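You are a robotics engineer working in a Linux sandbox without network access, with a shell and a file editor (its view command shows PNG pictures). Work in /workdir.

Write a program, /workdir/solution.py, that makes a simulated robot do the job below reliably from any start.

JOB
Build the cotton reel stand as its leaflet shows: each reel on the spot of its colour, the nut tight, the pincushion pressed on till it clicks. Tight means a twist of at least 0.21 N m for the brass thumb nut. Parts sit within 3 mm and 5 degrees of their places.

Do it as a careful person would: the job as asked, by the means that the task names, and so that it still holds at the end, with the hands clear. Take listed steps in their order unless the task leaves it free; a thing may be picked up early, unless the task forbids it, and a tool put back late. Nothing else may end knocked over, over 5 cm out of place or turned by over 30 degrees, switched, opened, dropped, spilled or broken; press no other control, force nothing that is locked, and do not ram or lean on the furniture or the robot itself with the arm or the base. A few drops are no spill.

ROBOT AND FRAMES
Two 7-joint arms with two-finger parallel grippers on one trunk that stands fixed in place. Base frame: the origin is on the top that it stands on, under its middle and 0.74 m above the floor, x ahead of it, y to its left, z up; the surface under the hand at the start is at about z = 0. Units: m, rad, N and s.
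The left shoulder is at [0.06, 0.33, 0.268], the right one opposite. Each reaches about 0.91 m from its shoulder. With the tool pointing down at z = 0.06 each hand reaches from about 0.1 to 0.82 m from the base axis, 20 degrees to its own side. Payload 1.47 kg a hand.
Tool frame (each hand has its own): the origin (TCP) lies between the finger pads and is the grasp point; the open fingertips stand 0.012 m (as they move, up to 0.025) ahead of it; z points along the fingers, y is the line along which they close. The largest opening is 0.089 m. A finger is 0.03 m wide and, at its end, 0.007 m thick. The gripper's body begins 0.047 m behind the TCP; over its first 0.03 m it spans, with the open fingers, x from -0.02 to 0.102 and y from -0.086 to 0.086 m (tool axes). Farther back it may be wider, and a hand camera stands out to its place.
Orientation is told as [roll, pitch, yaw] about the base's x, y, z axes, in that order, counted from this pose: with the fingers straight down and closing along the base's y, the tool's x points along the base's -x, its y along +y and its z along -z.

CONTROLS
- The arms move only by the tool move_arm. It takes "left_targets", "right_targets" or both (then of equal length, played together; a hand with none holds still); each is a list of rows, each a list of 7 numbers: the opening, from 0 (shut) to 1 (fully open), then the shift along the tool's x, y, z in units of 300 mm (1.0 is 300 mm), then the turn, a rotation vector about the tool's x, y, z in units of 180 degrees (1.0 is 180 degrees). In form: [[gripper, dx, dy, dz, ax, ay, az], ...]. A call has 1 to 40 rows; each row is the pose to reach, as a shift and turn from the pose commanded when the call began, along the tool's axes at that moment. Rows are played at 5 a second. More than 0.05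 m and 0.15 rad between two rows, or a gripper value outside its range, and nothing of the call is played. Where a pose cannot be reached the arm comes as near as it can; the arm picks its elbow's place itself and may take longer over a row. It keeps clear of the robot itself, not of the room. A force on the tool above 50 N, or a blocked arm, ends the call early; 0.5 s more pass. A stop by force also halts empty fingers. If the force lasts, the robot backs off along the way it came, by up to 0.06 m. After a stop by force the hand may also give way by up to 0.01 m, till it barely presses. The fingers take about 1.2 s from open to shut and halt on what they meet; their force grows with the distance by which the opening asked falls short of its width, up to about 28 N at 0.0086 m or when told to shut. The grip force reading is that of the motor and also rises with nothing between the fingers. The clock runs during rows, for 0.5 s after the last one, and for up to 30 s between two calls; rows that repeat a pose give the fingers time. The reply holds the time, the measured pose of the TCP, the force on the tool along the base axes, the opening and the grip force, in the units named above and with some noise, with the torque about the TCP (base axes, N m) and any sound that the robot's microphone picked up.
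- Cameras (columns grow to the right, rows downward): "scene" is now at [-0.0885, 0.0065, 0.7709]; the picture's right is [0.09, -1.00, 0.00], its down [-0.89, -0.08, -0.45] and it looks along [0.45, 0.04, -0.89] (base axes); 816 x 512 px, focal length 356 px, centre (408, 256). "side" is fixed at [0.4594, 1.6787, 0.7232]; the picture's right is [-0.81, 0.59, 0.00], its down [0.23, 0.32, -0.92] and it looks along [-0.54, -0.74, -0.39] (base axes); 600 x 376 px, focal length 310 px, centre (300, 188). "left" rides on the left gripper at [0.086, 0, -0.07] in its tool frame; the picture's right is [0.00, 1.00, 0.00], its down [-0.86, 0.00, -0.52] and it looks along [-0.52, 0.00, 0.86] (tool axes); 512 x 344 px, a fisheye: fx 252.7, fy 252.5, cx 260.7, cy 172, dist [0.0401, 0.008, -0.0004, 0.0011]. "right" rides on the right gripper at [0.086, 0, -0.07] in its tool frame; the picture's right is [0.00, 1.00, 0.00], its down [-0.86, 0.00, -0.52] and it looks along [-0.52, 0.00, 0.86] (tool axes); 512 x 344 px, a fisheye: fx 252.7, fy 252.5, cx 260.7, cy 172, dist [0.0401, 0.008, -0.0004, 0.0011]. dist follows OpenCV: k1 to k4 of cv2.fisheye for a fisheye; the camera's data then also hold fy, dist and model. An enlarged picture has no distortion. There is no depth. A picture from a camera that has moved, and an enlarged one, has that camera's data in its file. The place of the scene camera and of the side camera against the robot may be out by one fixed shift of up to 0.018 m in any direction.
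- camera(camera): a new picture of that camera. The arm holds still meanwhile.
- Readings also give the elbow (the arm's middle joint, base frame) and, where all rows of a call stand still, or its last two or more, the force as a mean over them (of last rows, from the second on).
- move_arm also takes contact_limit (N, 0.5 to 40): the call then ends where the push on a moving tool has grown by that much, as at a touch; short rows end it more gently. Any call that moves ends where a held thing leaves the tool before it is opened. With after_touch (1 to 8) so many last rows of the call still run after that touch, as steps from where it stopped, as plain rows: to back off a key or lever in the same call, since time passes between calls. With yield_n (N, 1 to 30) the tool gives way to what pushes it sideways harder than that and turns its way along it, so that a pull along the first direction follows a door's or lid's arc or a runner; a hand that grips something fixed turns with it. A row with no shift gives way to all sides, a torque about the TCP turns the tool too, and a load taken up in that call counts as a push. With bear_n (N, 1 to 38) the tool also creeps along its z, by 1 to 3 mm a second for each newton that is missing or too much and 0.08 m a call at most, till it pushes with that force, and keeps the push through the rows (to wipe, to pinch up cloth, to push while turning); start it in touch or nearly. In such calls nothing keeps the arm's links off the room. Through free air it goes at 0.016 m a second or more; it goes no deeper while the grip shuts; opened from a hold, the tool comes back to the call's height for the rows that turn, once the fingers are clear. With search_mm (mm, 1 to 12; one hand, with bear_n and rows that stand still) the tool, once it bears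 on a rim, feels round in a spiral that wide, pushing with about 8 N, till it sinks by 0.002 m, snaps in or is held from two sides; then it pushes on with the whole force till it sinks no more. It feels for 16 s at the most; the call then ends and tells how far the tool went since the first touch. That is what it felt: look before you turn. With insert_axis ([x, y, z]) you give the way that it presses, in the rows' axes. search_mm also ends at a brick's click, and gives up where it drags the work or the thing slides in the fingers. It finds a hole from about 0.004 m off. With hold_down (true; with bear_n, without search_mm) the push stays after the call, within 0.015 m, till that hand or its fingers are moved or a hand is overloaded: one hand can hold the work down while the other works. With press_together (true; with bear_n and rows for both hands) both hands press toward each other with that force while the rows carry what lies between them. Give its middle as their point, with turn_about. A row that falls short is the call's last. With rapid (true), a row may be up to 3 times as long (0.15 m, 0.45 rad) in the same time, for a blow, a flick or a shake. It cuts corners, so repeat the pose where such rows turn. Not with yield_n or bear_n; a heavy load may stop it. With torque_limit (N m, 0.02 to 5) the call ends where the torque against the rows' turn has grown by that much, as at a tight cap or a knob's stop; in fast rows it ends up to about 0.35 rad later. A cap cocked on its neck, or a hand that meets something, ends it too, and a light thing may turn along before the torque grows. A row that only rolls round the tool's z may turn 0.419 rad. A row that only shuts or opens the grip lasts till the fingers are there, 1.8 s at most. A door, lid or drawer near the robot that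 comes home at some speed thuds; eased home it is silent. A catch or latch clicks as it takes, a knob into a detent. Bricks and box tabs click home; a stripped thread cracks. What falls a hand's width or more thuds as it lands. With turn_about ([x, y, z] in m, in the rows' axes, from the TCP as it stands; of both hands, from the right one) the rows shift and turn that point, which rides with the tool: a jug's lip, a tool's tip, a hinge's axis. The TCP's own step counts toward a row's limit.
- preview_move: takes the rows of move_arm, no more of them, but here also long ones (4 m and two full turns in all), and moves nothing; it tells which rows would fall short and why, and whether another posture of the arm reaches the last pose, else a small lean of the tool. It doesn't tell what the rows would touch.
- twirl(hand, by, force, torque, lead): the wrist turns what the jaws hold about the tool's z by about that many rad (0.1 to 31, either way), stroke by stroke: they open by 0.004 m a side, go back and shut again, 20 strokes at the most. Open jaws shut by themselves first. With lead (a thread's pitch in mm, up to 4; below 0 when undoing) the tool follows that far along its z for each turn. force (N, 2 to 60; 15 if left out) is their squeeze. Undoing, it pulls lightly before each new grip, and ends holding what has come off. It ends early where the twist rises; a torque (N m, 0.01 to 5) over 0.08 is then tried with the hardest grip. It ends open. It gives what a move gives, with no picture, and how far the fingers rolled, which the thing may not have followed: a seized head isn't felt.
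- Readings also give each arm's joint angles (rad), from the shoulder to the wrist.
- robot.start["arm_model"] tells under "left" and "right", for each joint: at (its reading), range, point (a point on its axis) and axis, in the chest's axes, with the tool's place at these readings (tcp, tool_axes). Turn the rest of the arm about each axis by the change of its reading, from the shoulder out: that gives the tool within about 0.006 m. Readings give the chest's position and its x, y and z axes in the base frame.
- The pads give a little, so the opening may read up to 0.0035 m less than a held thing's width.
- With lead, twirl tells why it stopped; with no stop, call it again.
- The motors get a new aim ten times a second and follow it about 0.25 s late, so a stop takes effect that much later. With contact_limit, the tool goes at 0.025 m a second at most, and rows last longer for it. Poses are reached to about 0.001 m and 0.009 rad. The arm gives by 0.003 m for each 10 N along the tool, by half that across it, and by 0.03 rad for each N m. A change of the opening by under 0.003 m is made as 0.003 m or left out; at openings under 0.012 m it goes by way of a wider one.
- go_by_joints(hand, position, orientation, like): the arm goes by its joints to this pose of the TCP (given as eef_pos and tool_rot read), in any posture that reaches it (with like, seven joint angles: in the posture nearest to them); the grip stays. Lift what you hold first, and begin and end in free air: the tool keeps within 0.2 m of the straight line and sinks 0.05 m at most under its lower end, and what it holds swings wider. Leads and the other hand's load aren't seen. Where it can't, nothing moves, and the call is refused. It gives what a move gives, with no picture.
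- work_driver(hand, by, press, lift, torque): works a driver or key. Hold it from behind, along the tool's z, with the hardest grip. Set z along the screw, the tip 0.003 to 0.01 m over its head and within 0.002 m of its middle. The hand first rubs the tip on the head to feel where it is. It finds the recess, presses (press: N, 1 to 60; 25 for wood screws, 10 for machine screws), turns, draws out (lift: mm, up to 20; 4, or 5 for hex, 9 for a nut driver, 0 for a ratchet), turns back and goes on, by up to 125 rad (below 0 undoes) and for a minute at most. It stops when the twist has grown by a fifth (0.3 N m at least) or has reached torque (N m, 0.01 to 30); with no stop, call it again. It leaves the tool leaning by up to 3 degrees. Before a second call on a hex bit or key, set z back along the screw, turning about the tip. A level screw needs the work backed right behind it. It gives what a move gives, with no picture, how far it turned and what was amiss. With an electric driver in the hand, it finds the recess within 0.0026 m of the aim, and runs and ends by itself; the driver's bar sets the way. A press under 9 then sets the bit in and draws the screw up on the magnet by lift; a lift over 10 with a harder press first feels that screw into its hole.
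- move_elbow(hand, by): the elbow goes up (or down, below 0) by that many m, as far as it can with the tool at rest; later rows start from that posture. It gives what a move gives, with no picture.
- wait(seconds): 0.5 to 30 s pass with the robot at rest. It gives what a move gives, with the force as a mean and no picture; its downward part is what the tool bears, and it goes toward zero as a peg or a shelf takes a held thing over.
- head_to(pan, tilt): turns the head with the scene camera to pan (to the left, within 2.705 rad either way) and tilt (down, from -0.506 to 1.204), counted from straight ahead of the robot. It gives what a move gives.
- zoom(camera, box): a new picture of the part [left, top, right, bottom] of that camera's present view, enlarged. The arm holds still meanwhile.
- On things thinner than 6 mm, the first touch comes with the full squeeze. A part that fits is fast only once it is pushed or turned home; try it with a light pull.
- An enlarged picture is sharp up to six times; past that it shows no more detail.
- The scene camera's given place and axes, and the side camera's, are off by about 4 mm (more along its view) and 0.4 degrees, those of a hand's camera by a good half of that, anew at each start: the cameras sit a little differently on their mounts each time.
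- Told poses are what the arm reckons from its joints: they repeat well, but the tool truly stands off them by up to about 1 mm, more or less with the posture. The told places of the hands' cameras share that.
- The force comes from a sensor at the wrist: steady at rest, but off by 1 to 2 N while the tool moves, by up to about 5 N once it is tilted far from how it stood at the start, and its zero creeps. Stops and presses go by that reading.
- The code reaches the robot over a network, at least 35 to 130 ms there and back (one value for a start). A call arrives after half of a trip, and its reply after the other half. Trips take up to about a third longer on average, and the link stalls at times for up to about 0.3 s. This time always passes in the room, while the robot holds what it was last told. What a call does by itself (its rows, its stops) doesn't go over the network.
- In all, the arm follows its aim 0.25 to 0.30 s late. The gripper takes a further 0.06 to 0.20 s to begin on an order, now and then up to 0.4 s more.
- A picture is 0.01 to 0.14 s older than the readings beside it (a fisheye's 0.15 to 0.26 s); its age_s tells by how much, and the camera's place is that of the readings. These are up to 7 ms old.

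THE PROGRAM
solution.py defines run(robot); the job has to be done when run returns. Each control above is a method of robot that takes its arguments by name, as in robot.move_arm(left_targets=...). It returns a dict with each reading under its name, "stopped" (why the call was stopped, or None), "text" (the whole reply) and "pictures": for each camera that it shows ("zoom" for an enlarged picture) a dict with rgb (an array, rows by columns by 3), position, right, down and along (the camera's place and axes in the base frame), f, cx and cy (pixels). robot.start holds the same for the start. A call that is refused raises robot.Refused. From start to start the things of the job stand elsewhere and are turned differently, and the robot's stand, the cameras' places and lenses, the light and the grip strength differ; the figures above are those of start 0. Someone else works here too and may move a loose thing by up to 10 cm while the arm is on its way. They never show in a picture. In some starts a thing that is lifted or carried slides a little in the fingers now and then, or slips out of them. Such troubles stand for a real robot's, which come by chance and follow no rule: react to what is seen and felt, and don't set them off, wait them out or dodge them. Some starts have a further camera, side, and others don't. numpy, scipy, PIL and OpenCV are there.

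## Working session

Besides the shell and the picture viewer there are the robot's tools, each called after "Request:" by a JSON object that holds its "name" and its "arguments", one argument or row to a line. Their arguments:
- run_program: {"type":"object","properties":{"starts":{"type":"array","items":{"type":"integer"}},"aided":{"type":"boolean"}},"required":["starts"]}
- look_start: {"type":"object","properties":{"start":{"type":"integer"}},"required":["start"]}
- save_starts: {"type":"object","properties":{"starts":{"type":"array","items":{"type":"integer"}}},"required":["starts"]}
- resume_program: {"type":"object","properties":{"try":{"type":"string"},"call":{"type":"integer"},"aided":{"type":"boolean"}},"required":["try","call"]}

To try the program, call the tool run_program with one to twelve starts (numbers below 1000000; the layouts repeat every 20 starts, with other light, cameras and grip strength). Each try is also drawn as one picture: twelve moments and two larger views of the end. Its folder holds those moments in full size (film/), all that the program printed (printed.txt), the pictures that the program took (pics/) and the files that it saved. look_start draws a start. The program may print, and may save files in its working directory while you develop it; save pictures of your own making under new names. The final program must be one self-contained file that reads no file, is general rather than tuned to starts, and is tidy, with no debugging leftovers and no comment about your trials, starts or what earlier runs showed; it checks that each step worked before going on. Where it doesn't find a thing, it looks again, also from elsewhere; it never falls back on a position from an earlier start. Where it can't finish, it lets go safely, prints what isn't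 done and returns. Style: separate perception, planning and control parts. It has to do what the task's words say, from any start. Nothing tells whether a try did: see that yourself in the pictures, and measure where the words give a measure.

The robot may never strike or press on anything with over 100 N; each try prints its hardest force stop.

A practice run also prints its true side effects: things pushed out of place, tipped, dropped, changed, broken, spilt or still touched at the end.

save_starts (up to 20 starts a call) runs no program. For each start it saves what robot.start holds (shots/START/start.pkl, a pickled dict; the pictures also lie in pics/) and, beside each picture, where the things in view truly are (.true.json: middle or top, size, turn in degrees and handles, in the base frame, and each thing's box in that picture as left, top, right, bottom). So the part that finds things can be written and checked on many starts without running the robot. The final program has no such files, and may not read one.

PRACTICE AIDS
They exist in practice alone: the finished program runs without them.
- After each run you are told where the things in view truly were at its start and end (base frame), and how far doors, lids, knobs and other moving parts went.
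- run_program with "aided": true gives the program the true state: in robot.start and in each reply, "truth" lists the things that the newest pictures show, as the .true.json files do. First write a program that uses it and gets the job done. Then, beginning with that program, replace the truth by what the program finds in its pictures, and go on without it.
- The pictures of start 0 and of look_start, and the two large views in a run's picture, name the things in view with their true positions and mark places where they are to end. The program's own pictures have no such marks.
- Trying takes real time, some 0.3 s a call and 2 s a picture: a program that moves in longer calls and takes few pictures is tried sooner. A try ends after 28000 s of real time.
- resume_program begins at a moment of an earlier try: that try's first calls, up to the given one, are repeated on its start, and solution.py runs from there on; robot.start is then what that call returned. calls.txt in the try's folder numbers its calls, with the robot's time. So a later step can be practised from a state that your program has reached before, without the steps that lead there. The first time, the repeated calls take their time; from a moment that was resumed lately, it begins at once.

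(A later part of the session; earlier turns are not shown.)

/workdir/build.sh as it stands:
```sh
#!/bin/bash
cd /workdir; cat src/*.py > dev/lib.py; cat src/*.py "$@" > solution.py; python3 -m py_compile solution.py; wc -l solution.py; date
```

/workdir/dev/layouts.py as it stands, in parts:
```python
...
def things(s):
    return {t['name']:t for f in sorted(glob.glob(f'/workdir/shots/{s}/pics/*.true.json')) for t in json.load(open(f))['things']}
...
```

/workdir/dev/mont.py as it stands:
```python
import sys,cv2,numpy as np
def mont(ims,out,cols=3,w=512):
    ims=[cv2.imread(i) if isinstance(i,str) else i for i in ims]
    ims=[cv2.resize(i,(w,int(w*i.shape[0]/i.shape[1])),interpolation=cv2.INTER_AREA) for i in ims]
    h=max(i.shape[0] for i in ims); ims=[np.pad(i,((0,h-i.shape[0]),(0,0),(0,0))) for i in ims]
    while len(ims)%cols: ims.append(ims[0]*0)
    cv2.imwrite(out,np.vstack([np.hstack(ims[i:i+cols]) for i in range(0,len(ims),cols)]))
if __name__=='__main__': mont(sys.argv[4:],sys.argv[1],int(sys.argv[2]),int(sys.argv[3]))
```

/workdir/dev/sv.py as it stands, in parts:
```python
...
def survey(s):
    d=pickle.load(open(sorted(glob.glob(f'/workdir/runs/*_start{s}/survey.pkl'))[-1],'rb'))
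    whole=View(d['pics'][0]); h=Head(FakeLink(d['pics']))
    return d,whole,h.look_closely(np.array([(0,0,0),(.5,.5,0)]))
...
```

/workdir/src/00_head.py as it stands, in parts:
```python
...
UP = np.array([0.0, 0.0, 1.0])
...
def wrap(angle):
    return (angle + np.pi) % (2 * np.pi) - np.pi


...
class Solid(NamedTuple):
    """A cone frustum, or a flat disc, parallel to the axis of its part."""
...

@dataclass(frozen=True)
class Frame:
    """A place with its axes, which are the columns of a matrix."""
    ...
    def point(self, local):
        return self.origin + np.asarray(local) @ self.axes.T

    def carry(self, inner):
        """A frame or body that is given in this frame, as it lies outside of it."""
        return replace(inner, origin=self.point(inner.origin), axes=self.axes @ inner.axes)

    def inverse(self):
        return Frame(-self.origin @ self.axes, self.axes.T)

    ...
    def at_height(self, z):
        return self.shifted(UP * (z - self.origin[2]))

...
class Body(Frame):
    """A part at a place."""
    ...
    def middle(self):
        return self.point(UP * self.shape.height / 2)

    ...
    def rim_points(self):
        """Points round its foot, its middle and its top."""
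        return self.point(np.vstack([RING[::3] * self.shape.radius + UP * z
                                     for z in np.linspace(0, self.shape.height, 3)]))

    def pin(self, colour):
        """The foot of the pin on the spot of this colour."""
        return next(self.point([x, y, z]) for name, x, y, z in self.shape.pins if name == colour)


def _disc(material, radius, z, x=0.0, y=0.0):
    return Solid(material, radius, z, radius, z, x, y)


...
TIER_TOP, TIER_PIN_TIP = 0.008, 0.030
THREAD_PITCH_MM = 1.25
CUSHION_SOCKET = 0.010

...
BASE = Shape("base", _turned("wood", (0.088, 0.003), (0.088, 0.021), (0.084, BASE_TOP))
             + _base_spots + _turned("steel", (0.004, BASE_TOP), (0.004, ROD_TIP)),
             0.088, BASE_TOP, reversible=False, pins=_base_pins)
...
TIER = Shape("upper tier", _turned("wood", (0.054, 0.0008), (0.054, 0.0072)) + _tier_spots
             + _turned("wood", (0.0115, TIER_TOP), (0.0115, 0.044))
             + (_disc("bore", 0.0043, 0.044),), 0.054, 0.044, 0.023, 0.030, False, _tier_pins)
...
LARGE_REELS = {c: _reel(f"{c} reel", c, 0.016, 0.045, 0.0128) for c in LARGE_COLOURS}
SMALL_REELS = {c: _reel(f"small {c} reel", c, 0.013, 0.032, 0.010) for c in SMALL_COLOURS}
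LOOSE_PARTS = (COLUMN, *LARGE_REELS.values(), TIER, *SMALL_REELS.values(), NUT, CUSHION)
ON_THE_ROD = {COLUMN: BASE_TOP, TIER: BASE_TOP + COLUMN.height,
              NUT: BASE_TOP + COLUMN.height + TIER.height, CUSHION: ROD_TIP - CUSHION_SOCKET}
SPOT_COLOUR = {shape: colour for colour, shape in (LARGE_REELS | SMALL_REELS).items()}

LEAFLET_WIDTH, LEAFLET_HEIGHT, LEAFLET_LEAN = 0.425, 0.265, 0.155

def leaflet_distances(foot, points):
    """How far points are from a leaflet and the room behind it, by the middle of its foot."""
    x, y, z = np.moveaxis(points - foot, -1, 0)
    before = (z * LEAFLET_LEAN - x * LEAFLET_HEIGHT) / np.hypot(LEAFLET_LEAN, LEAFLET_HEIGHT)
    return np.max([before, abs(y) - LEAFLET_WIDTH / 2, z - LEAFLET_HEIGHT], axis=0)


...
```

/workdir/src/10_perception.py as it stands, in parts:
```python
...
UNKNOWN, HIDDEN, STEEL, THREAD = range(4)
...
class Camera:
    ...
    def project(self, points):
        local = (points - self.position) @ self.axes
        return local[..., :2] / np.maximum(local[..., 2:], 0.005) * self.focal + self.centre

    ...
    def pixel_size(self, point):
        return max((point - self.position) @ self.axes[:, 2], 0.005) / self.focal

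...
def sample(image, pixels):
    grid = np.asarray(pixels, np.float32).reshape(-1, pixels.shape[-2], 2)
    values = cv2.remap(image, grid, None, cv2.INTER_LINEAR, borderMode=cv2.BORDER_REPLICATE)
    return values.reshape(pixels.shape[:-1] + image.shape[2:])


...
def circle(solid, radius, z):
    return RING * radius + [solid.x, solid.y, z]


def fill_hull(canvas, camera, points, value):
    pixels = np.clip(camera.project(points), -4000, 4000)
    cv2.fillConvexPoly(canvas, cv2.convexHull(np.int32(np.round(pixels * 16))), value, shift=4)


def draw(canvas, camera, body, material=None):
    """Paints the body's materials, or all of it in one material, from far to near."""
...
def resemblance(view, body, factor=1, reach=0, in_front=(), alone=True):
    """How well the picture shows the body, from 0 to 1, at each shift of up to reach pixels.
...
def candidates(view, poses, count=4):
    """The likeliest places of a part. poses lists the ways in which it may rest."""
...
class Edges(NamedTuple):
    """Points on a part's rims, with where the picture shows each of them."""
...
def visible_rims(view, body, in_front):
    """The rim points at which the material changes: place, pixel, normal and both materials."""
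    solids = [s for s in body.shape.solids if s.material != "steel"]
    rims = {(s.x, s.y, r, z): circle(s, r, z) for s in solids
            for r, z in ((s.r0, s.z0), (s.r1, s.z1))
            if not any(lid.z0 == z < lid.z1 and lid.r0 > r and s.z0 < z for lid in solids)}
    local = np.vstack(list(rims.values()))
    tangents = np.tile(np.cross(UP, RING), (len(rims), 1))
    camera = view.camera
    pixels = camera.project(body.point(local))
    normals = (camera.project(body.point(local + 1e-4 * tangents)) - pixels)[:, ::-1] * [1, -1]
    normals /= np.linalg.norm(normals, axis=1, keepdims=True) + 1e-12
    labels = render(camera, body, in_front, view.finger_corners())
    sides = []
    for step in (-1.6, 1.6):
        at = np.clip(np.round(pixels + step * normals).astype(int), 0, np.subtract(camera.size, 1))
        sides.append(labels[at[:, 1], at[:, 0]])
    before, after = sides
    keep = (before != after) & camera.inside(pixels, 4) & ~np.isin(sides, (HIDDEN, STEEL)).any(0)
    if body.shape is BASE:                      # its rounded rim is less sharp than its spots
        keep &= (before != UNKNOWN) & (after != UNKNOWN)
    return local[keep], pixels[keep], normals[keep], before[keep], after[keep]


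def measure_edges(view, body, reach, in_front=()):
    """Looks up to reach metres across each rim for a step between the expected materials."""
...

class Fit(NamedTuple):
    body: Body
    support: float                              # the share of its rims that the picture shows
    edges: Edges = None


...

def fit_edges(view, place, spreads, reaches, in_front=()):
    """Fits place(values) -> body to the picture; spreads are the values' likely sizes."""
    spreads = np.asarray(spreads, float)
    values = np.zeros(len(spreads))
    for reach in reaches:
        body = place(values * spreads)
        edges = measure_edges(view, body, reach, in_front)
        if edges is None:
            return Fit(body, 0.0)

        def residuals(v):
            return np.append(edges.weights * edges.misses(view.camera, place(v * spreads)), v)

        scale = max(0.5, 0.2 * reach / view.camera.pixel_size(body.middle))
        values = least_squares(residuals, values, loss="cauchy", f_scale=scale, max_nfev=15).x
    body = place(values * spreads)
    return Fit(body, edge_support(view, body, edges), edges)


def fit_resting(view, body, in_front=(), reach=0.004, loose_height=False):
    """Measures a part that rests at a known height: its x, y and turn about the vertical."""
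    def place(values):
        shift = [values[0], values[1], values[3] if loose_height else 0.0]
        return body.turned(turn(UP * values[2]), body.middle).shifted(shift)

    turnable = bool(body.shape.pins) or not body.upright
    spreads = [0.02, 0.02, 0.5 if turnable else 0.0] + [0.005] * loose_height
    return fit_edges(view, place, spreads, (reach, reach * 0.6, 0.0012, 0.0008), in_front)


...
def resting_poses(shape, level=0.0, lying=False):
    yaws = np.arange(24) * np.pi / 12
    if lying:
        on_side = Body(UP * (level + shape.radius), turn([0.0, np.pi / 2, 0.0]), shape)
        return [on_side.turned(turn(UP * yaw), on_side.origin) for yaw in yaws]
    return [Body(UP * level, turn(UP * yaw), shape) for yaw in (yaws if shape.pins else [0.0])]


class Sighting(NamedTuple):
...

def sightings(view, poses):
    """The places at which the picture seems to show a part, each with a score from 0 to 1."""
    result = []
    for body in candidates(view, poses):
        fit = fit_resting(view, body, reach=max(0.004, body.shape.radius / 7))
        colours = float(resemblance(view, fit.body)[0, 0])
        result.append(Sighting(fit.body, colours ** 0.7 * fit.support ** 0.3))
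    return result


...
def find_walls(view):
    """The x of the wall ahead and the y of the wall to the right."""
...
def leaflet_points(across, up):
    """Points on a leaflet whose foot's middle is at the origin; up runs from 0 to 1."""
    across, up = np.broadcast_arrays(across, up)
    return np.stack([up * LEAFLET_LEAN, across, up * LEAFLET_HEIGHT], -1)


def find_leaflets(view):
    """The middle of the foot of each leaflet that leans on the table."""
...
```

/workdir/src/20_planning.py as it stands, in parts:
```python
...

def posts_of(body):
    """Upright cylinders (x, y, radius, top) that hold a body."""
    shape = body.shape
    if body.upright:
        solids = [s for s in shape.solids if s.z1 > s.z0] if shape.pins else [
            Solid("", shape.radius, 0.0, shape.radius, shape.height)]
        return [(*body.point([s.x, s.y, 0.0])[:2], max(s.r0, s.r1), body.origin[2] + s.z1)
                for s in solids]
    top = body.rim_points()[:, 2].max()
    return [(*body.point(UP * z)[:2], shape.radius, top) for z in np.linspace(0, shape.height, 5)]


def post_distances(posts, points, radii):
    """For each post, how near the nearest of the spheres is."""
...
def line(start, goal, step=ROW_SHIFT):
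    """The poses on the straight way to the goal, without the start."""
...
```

View /workdir/start0/pics/000_scene.png

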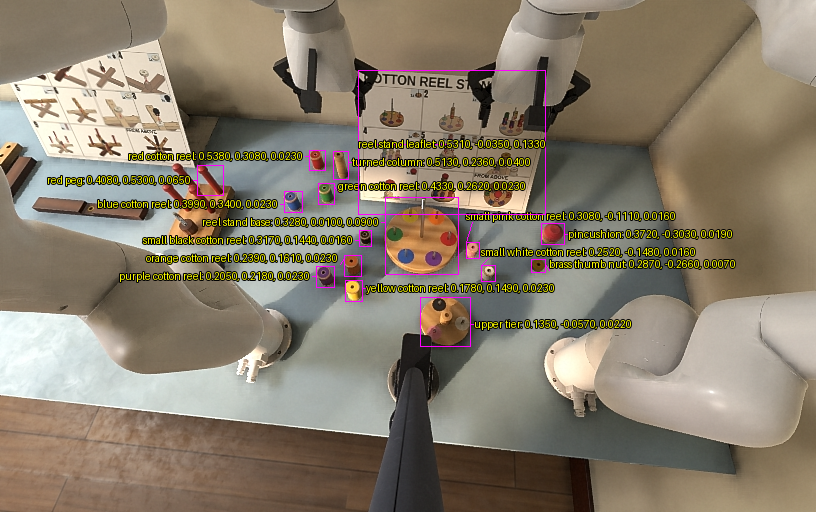

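```bash
cd /workdir/dev; python3 layouts.py; python3 sv.py; ls /workdir/runs; cat t_det.py; cat t_room.py
```

```text
{'name': 'upper tier', 'centre': [0.135, -0.057, 0.022], 'size': [0.108, 0.105, 0.044], 'yaw': -126.0, 'tilt': 0, 'foot_top_z': [0.0, 0.044], 'box': [152, 187, 173, 199]} {'name': 'red peg', 'centre': [0.408, 0.53, 0.065], 'size': [0.022, 0.022, 0.11], 'yaw': 90.0, 'tilt': 0, 'foot_top_z': [0.01, 0.12], 'box': [118, 237, 125, 260]} dict_keys(['reel stand base', 'red cotton reel', 'orange cotton reel', 'yellow cotton reel', 'green cotton reel', 'blue cotton reel', 'purple cotton reel', 'small white cotton reel', 'small black cotton reel', 'small pink cotton reel', 'turned column', 'upper tier', 'brass thumb nut', 'pincushion', 'reel stand leaflet', 'red peg'])
002_start0
003_start0
004_start0
005_start0
006_start0
007_start0
008_start0
009_start0
010_start0
010_start1
010_start10
010_start19
011_start1
011_start10
011_start11
011_start15
011_start16
011_start19
011_start2
011_start3
011_start4
011_start5
from sv import *
import sys,time
def label(b,B):
    n=min(B,key=lambda n:np.linalg.norm(B[n].origin-b.origin)-B[n].shape.radius)
    return n.replace('small ','s')[:4] if np.linalg.norm(B[n].origin-b.origin)<B[n].shape.radius+.03 else f'({b.origin[0]:.2f},{b.origin[1]:.2f})'
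for s in map(int,sys.argv[1:]):
    d,whole,v=survey(s); B=bodies(things(s)); out=[]; t0=time.time()
    for shape in (BASE,*LOOSE_PARTS):
        S=sorted(sightings(v,resting_poses(shape)),key=lambda x:-x.score)
        tr=B[shape.name]
        good=[x for x in S if np.linalg.norm(x.body.origin-tr.origin)<0.04]; bad=[x for x in S if np.linalg.norm(x.body.origin-tr.origin)>=0.04]
        out.append(f"{shape.name.replace(' reel','').replace('small ','s')[:4]} {good[0].score if good else 0:.2f}"+(f"/{bad[0].score:.2f}{label(bad[0].body,B)}" if bad and bad[0].score>.55 else ''))
    print(s,' '.join(out),round(time.time()-t0,1),flush=True)
from lib import *
import pickle,json,glob,sys,time
for s in sorted(int(p.split('/')[-1]) for p in glob.glob('../shots/*')):
    st=pickle.load(open(f'../shots/{s}/start.pkl','rb')); v=View(st['pictures']['scene'])
    T={t['name']:t for f in glob.glob(f'../shots/{s}/pics/*.true.json') for t in json.load(open(f))['things']}
    w=find_walls(v); L=find_leaflets(v); c=T.get('reel stand leaflet',{}).get('centre',[0,0])
    print(s,w and np.round(w,3),np.round(np.array(L)[:,:2],3).tolist() if L else None,'true',round(c[0]-.0965,3),c[1],T.get('red peg',{}).get('centre'))
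```

View /tmp/lay.png

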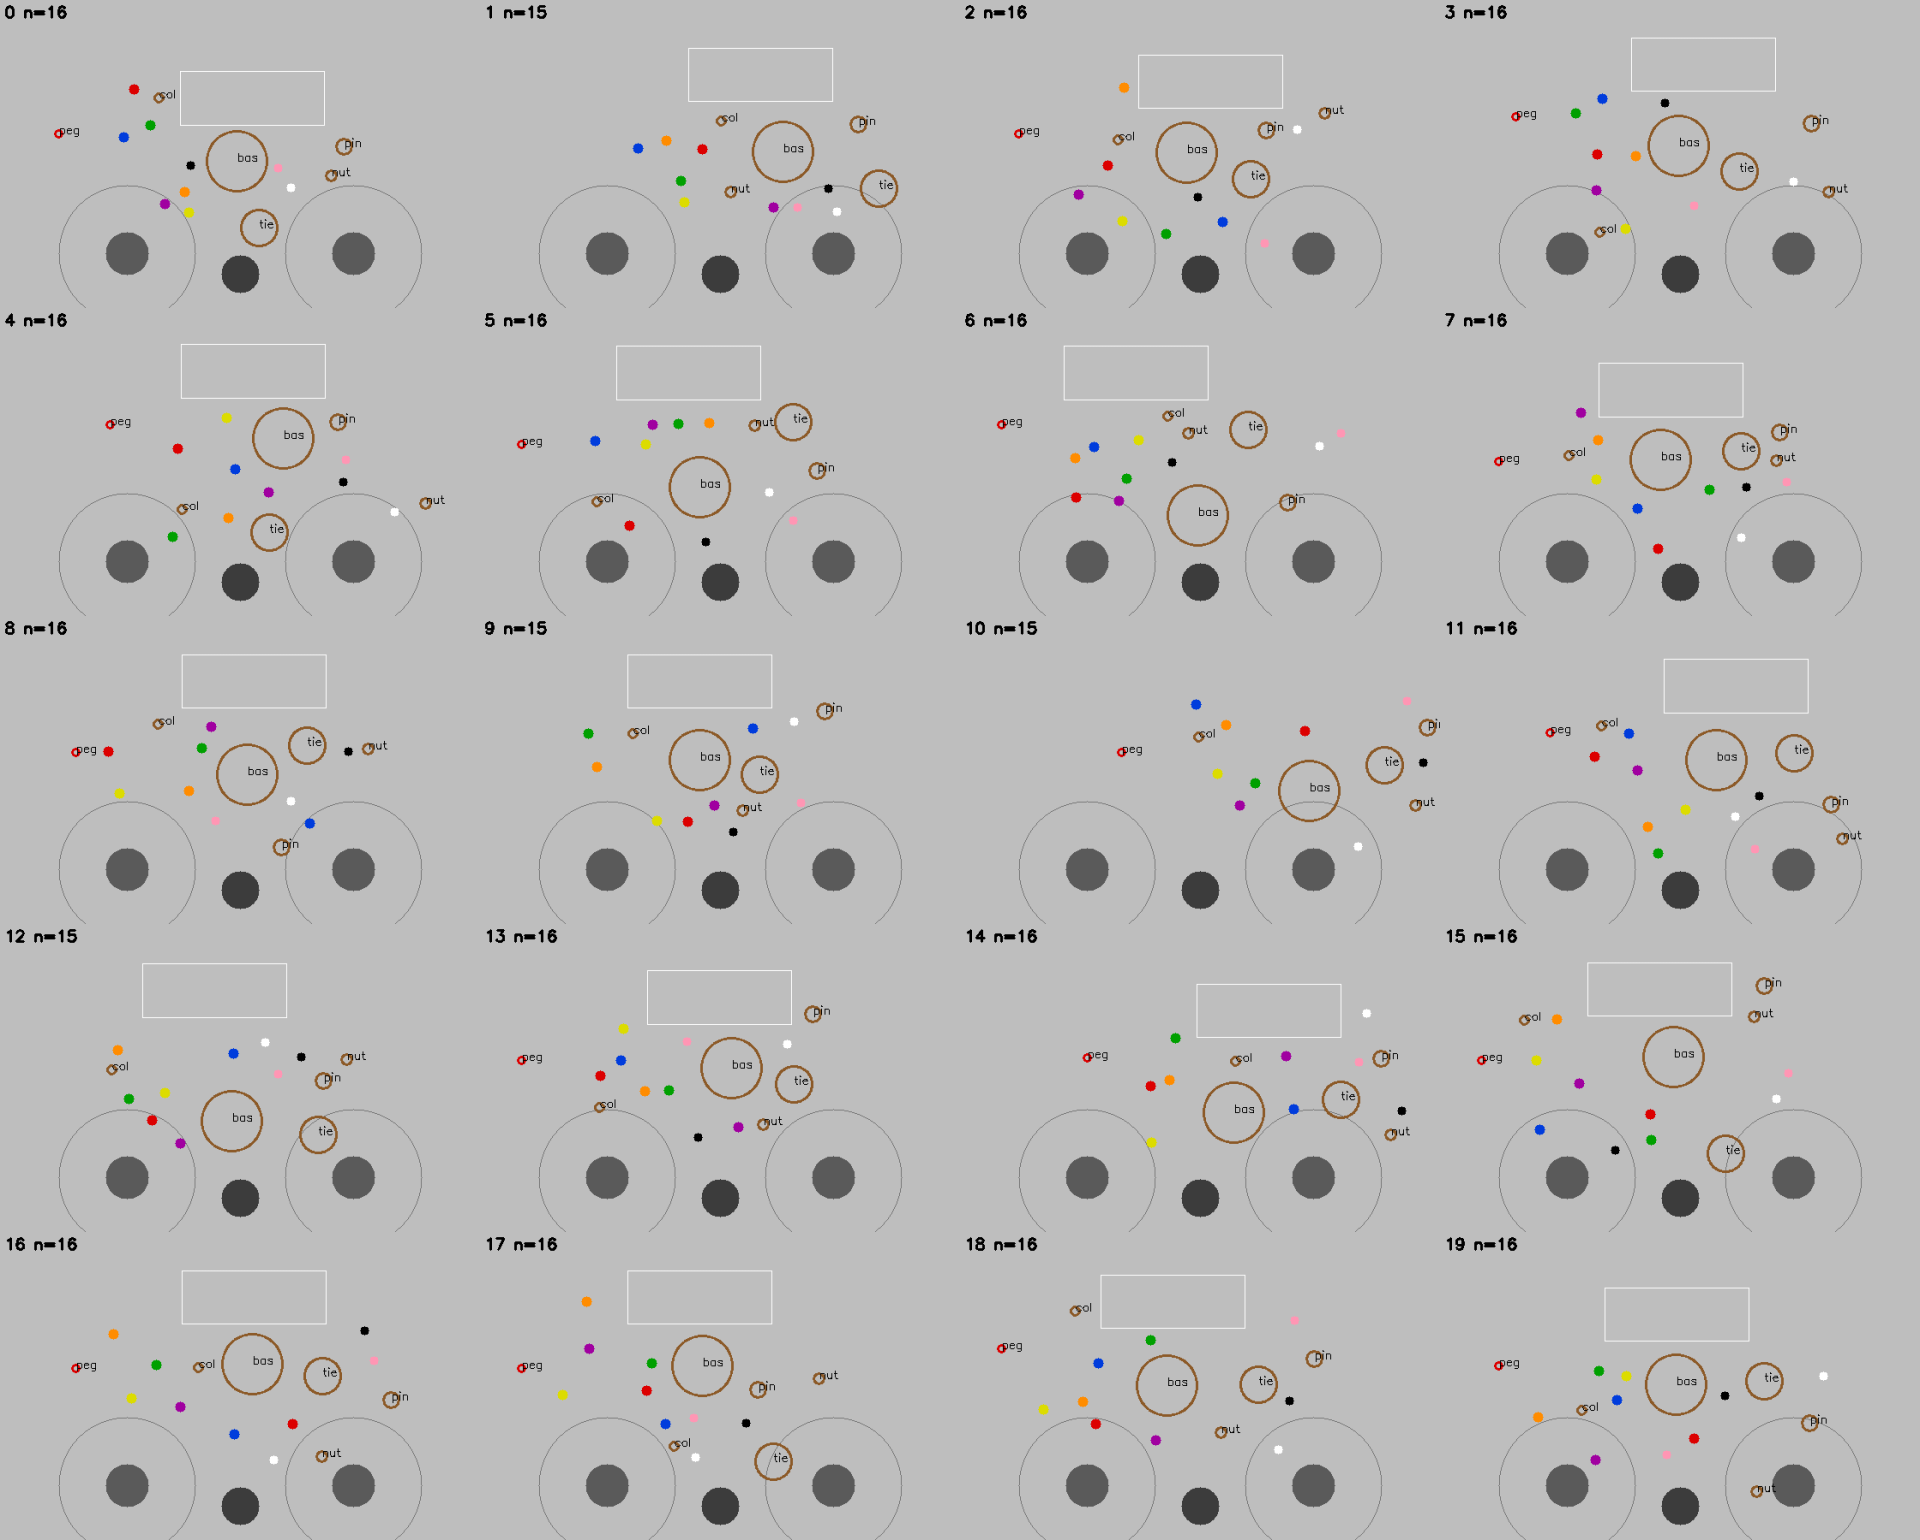

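View /tmp/m.png

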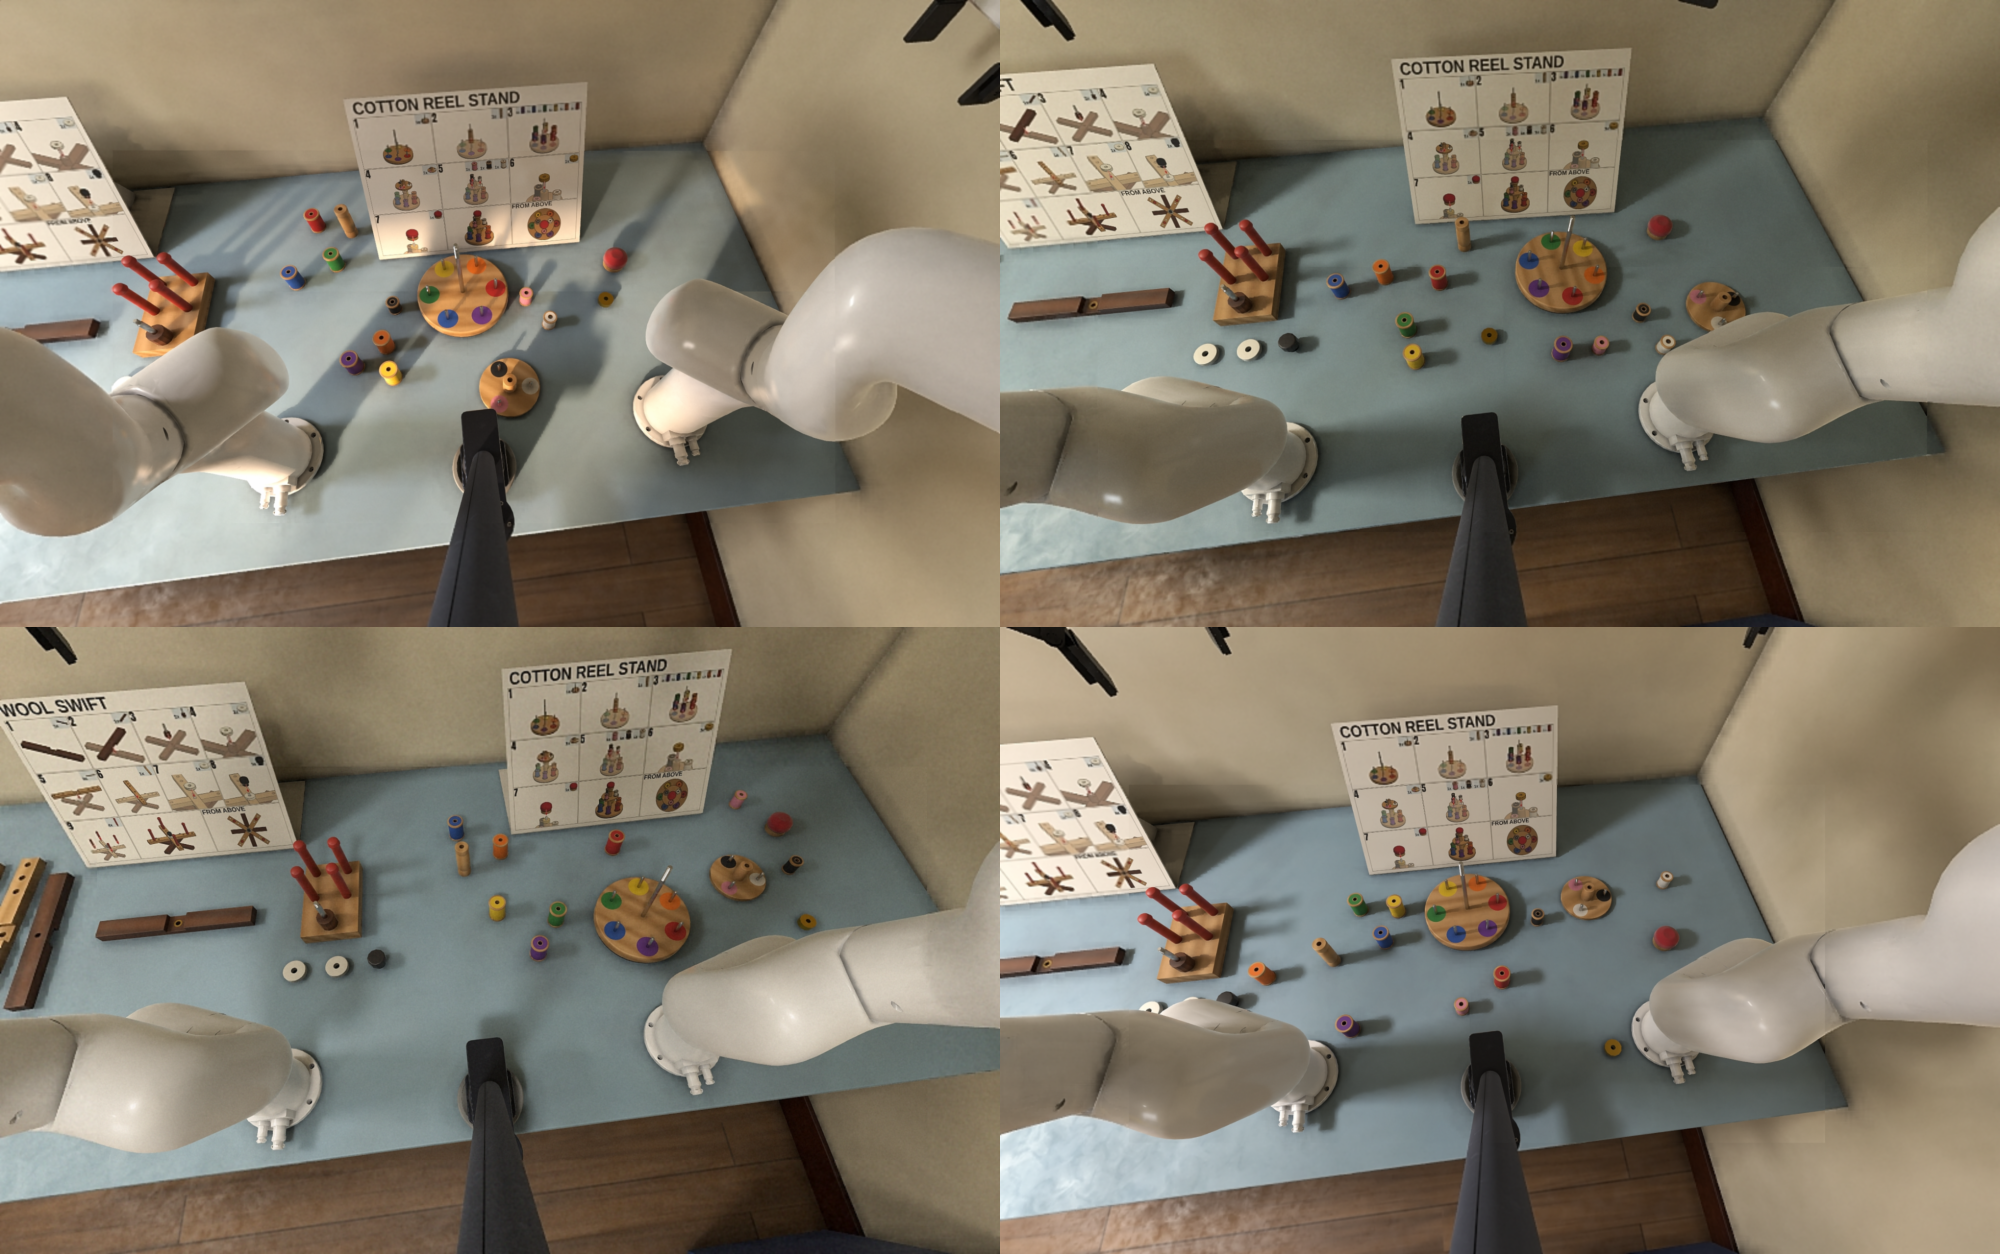

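```bash
cd /workdir; python3 - <<'EOF'
import re
p='src/00_head.py'; s=open(p).read()
s=s.replace('''SPOT_COLOUR = {shape: colour for colour, shape in (LARGE_REELS | SMALL_REELS).items()}
''','''SPOT_COLOUR = {shape: colour for colour, shape in (LARGE_REELS | SMALL_REELS).items()}
HOST = {shape: BASE if k <= LOOSE_PARTS.index(TIER) else TIER for k, shape in enumerate(LOOSE_PARTS)}
''')
s=s.replace('''THREAD_PITCH_MM = 1.25
''','''THREAD_PITCH_MM, THREAD_START = 1.25, 0.1575   # the nut slides freely down to its thread
''')
s=s.replace('''    def pin(self, colour):''','''    def posts(self):
        """Upright cylinders (x, y, radius, top) that hold it."""
        shape = self.shape
        if not self.upright:
            top = self.rim_points()[:, 2].max()
            return [(*self.point(UP * z)[:2], shape.radius, top)
                    for z in np.linspace(0, shape.height, 5)]
        solids = [s for s in shape.solids if s.z1 > s.z0] if shape.pins else [
            Solid("", shape.radius, 0.0, shape.radius, shape.height)]
        return [(*self.point([s.x, s.y, 0.0])[:2], max(s.r0, s.r1), self.origin[2] + s.z1)
                for s in solids]

    def pin(self, colour):''')
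s=s.replace('''def _disc(''','''def post_distances(posts, points, radii=0.0):
    """For each post, how near the nearest of the spheres is."""
    beside = np.hypot(points[:, :1] - posts[:, 0], points[:, 1:2] - posts[:, 1]) - posts[:, 2]
    above = points[:, 2:] - posts[:, 3]
    outside = np.where((beside > 0) & (above > 0), np.hypot(beside, above),
                       np.maximum(beside, above))
    return (outside - np.reshape(radii, (-1, 1))).min(0)


def _disc(''',1)
open(p,'w').write(s)

p='src/20_planning.py'; s=open(p).read()
a=s.index('def posts_of(body):'); b=s.index('@dataclass(frozen=True)\nclass Obstacles')
s=s[:a]+s[b:]
s=s.replace('posts_of(body)','body.posts()')
open(p,'w').write(s)

p='src/10_perception.py'; s=open(p).read()
s=s.replace('''    solids = [s for s in body.shape.solids if s.material != "steel"]
    rims =''','''    solids = [s for s in body.shape.solids if s.material != "steel" and s.r0 < BASE.radius]
    rims =''')
s=s.replace('''    if body.shape is BASE:                      # its rounded rim is less sharp than its spots
        keep &= (before != UNKNOWN) & (after != UNKNOWN)
''','')
s=s.replace('''    """The rim points at which the material changes: place, pixel, normal and both materials."""
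''','''    """The rim points at which the material changes: place, pixel, normal and both materials.

    The base's own rim is rounded and is left out.
    """
''')
s=s.replace('''class Fit(NamedTuple):''','''def nearest_last(view, bodies):
    """The bodies in the order in which they cover one another."""
    return sorted(bodies, key=lambda body: (round(body.origin[2], 3),
                                            -np.linalg.norm(body.origin - view.camera.position)))


def measure_together(view, body, riders, reach, in_front):
    """The edges of a body and of the parts that stand on it, which are given in its frame."""
    bodies = [body] + nearest_last(view, map(body.carry, riders))
    found = []
    for k, part in enumerate(bodies):
        edges = measure_edges(view, part, reach, [*bodies[k + 1:], *in_front])
        if edges is not None:
            found.append(edges._replace(local=body.inverse().point(part.point(edges.local))))
    return Edges(*map(np.concatenate, zip(*found))) if found else None


class Fit(NamedTuple):''')
s=s.replace('def fit_edges(view, place, spreads, reaches, in_front=()):','def fit_edges(view, place, spreads, reaches, in_front=(), riders=()):')
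s=s.replace('''        edges = measure_edges(view, body, reach, in_front)
        if edges is None:
            return Fit''','''        edges = measure_together(view, body, riders, reach, in_front)
        if edges is None:
            return Fit''')
s=s.replace('def fit_resting(view, body, in_front=(), reach=0.004, loose_height=False):','def fit_resting(view, body, in_front=(), riders=(), reach=0.004, loose_height=False):')
s=s.replace('(reach, reach * 0.6, 0.0012, 0.0008), in_front)','(reach, reach * 0.6, 0.0012, 0.0008), in_front, riders)')
s=s.replace('''def sightings(view, poses):
    """The places at which the picture seems to show a part, each with a score from 0 to 1."""
    result = []
    for body in candidates(view, poses):
        fit = fit_resting(view, body, reach=max(0.004, body.shape.radius / 7))
        colours = float(resemblance(view, fit.body)[0, 0])
        result.append(Sighting(fit.body, colours ** 0.7 * fit.support ** 0.3))
    return result
''','''def judge(view, fit, in_front=(), alone=True):
    """A score from 0 to 1 for a fit, by its colours and its edges."""
    colours = float(resemblance(view, fit.body, in_front=in_front, alone=alone)[0, 0])
    return Sighting(fit.body, colours ** 0.7 * fit.support ** 0.3)


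def sightings(view, poses):
    """The places at which the picture seems to show a part."""
    return [judge(view, fit_resting(view, body, reach=max(0.004, body.shape.radius / 7)))
            for body in candidates(view, poses)]
''')
open(p,'w').write(s)
EOF
cat > src/15_world.py <<'EOF'


def find_clutter(view, walls, leaflets, bodies):
    """Posts round every coloured thing on the table that is none of the bodies."""
    known = np.zeros(view.rgb.shape[:2], np.uint8)
    for body in bodies:
        draw(known, view.camera, body, "hidden")
    for foot in leaflets:
        corners = leaflet_points(np.array([[-0.5], [0.5]]) * LEAFLET_WIDTH, [0.0, 1.0])
        fill_hull(known, view.camera, foot + corners.reshape(-1, 3), HIDDEN)

    def square(metres):
        return np.ones((1 + round(metres / view.camera.pixel_size(np.zeros(3))),) * 2, np.uint8)

    vivid = np.linalg.norm(cv2.blur(view.chroma, (3, 3)), axis=2) > 0.12
    strange = (vivid & (cv2.dilate(known, square(0.016)) == 0)).astype(np.uint8)
    strange = cv2.dilate(cv2.morphologyEx(strange, cv2.MORPH_OPEN, square(0.005)), square(0.006))
    heights = np.arange(0.0, 0.15, 0.005)
    cells = np.array([(x, y, 0.0) for x in np.arange(0.0, walls[0] - 0.05, 0.01)
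                      for y in np.arange(walls[1] + 0.05, 0.8, 0.01)])
    filled = sample(strange, view.camera.project(cells[:, None] + heights[:, None] * UP))
    tops = 0.005 * np.cumprod(filled, axis=1).sum(1)
    return np.column_stack([cells[:, :2], np.full(len(cells), 0.007), tops + 0.005])[tops > 0.005]


# ---- What is known of the table ------------------------------------------------------

SEEN, SURELY_SEEN = 0.6, 0.72                   # scores of a sighting
TRACKED = 0.45                                  # support of a fit of the stand


class World:
    """The room, and the last place at which each part was seen."""

    def __init__(self):
        self.walls, self.leaflets = None, []
        self.clutter = np.empty((0, 4))
        self.parts = {}
        self.mounted = set()

    def loose(self):
        return [shape for shape in LOOSE_PARTS if shape not in self.mounted]

    def stand(self):
        return [body for shape, body in self.parts.items() if shape is BASE or shape in self.mounted]

    def riders(self, host):
        return [self.parts[shape] for shape in LOOSE_PARTS
                if shape in self.mounted and HOST[shape] is host]

    def seat(self, shape):
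        """The part at the place where it belongs."""
        host = self.parts[HOST[shape]]
        if shape in ON_THE_ROD:
            return Body(host.at_height(ON_THE_ROD[shape]).origin, host.axes, shape)
        return Body(host.pin(SPOT_COLOUR[shape]), host.axes, shape)

    def tier_twist(self):
        return wrap(self.parts[TIER].yaw - self.parts[BASE].yaw)

    def note(self, body):
        """Notes a part's new place; what is mounted on it goes along."""
        for rider in self.riders(body.shape):
            self.note(body.carry(self.parts[body.shape].inverse().carry(rider)))
        self.parts[body.shape] = body

    def read_room(self, view):
        self.walls = find_walls(view) or self.walls
        self.leaflets = find_leaflets(view) or self.leaflets

    def read_table(self, view):
        self.spot(view, [BASE, *self.loose()])
        self.clutter = find_clutter(view, self.walls, self.leaflets, self.parts.values())

    def spot(self, view, shapes, lying=False):
        """Looks for parts that rest on the table, notes them and returns their shapes."""
        found = [sighting for shape in shapes
                 for sighting in sightings(view, resting_poses(shape, lying=lying))]
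        taken = [body for body in self.stand() if BASE not in shapes]
        for body, score in sorted(found, key=lambda sighting: -sighting.score):
            before = self.parts.get(body.shape)
            moved = before is not None and np.linalg.norm(before.middle - body.middle) > 0.04
            if (score > (SURELY_SEEN if moved else SEEN) and self._is_open(view, body, taken)
                    and all(other.shape is not body.shape for other in taken)):
                taken.append(body)
                self.note(body)
                if moved or before is None:
                    nearby = post_distances(self.clutter, body.rim_points()) < 0.01
                    self.clutter = self.clutter[~nearby]
        return {body.shape for body in taken} & {*shapes}

    def _is_open(self, view, body, others):
        """Whether the body would have room, and the camera a free sight of it."""
        eye, (ahead, right) = view.camera.position, self.walls
        ray = np.linspace(body.middle, eye, int(np.linalg.norm(eye - body.middle) / 0.004))
        if body.middle[0] > ahead or body.middle[1] < right or any(
                leaflet_distances(foot, ray).min() < 0 for foot in self.leaflets):
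            return False
        posts = np.reshape([post for other in others for post in other.posts()], (-1, 4))
        radii = 0.6 * body.shape.radius * (np.arange(len(ray)) == 0)
        return bool(np.all(post_distances(posts, ray, radii) > 0))

    def track(self, view, host, held=None):
        """Measures the base or the mounted tier anew; tells whether it was where expected."""
        body, riders = self.parts[host], [r for r in self.riders(host) if r.shape is not TIER]
        in_front = [view.tool.carry(held)] if held else []
        if host is BASE and TIER in self.mounted:
            in_front += [self.parts[TIER], *self.riders(TIER)]
        fit = fit_resting(view, body, in_front, [body.inverse().carry(r) for r in riders])
        if fit.support > TRACKED:
            self.note(fit.body)
        return fit.support > TRACKED
EOF
./build.sh; cat > dev/t_world.py <<'EOF'
from sv import *
import sys,time
from mont import mont
ims=[]
for s in map(int,sys.argv[1:]):
    d,whole,v=survey(s); B=bodies(things(s)); t0=time.time()
    W=World(); W.read_room(whole); W.read_table(v)
    err={sh.name:np.linalg.norm(b.origin-B[sh.name].origin) for sh,b in W.parts.items()}
    print(s,'missing',[sh.name for sh in (BASE,*LOOSE_PARTS) if sh not in W.parts],'maxerr',round(max(err.values()),3),'clutter',len(W.clutter),round(time.time()-t0,1),flush=True)
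    im=np.clip(v.rgb[...,::-1],0,255).astype(np.uint8).copy()
    for x,y,r,top in W.clutter:
        a,b=v.camera.project(np.array([[x,y,0],[x,y,top]])); cv2.line(im,tuple(np.int32(a)),tuple(np.int32(b)),(0,255,0),1); cv2.circle(im,tuple(np.int32(a)),2,(255,0,255),-1)
    ims.append(im[200:1050]); pickle.dump(W.clutter,open(f'clutter{s}.pkl','wb'))
mont(ims,f'/tmp/w{sys.argv[1]}.png',2,900)
EOF
cd dev; (python3 t_world.py 0 1 2 3 4 5 & python3 t_world.py 10 11 15 16 19; wait)
```

```text
1392 solution.py
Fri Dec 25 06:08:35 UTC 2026
10 missing ['small white reel'] maxerr 0.031 clutter 421 16.3
0 missing [] maxerr 0.023 clutter 294 18.0
11 missing ['thumb nut'] maxerr 0.012 clutter 354 17.0
1 missing [] maxerr 0.018 clutter 377 18.6
15 missing [] maxerr 0.013 clutter 297 12.6
2 missing [] maxerr 0.009 clutter 293 12.6
16 missing [] maxerr 0.018 clutter 322 12.5
3 missing [] maxerr 0.011 clutter 284 12.0
4 missing [] maxerr 0.023 clutter 366 13.3
19 missing [] maxerr 0.02 clutter 283 16.5
5 missing [] maxerr 0.017 clutter 284 12.7
```

```bash
cd /workdir/dev; python3 -c "
import cv2
from mont import mont
a=cv2.imread('/tmp/w0.png'); b=cv2.imread('/tmp/w10.png'); import numpy as np
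cv2.imwrite('/tmp/w.png',np.vstack([a[:750],b[:750]]))"
```

```text
(no output)
```

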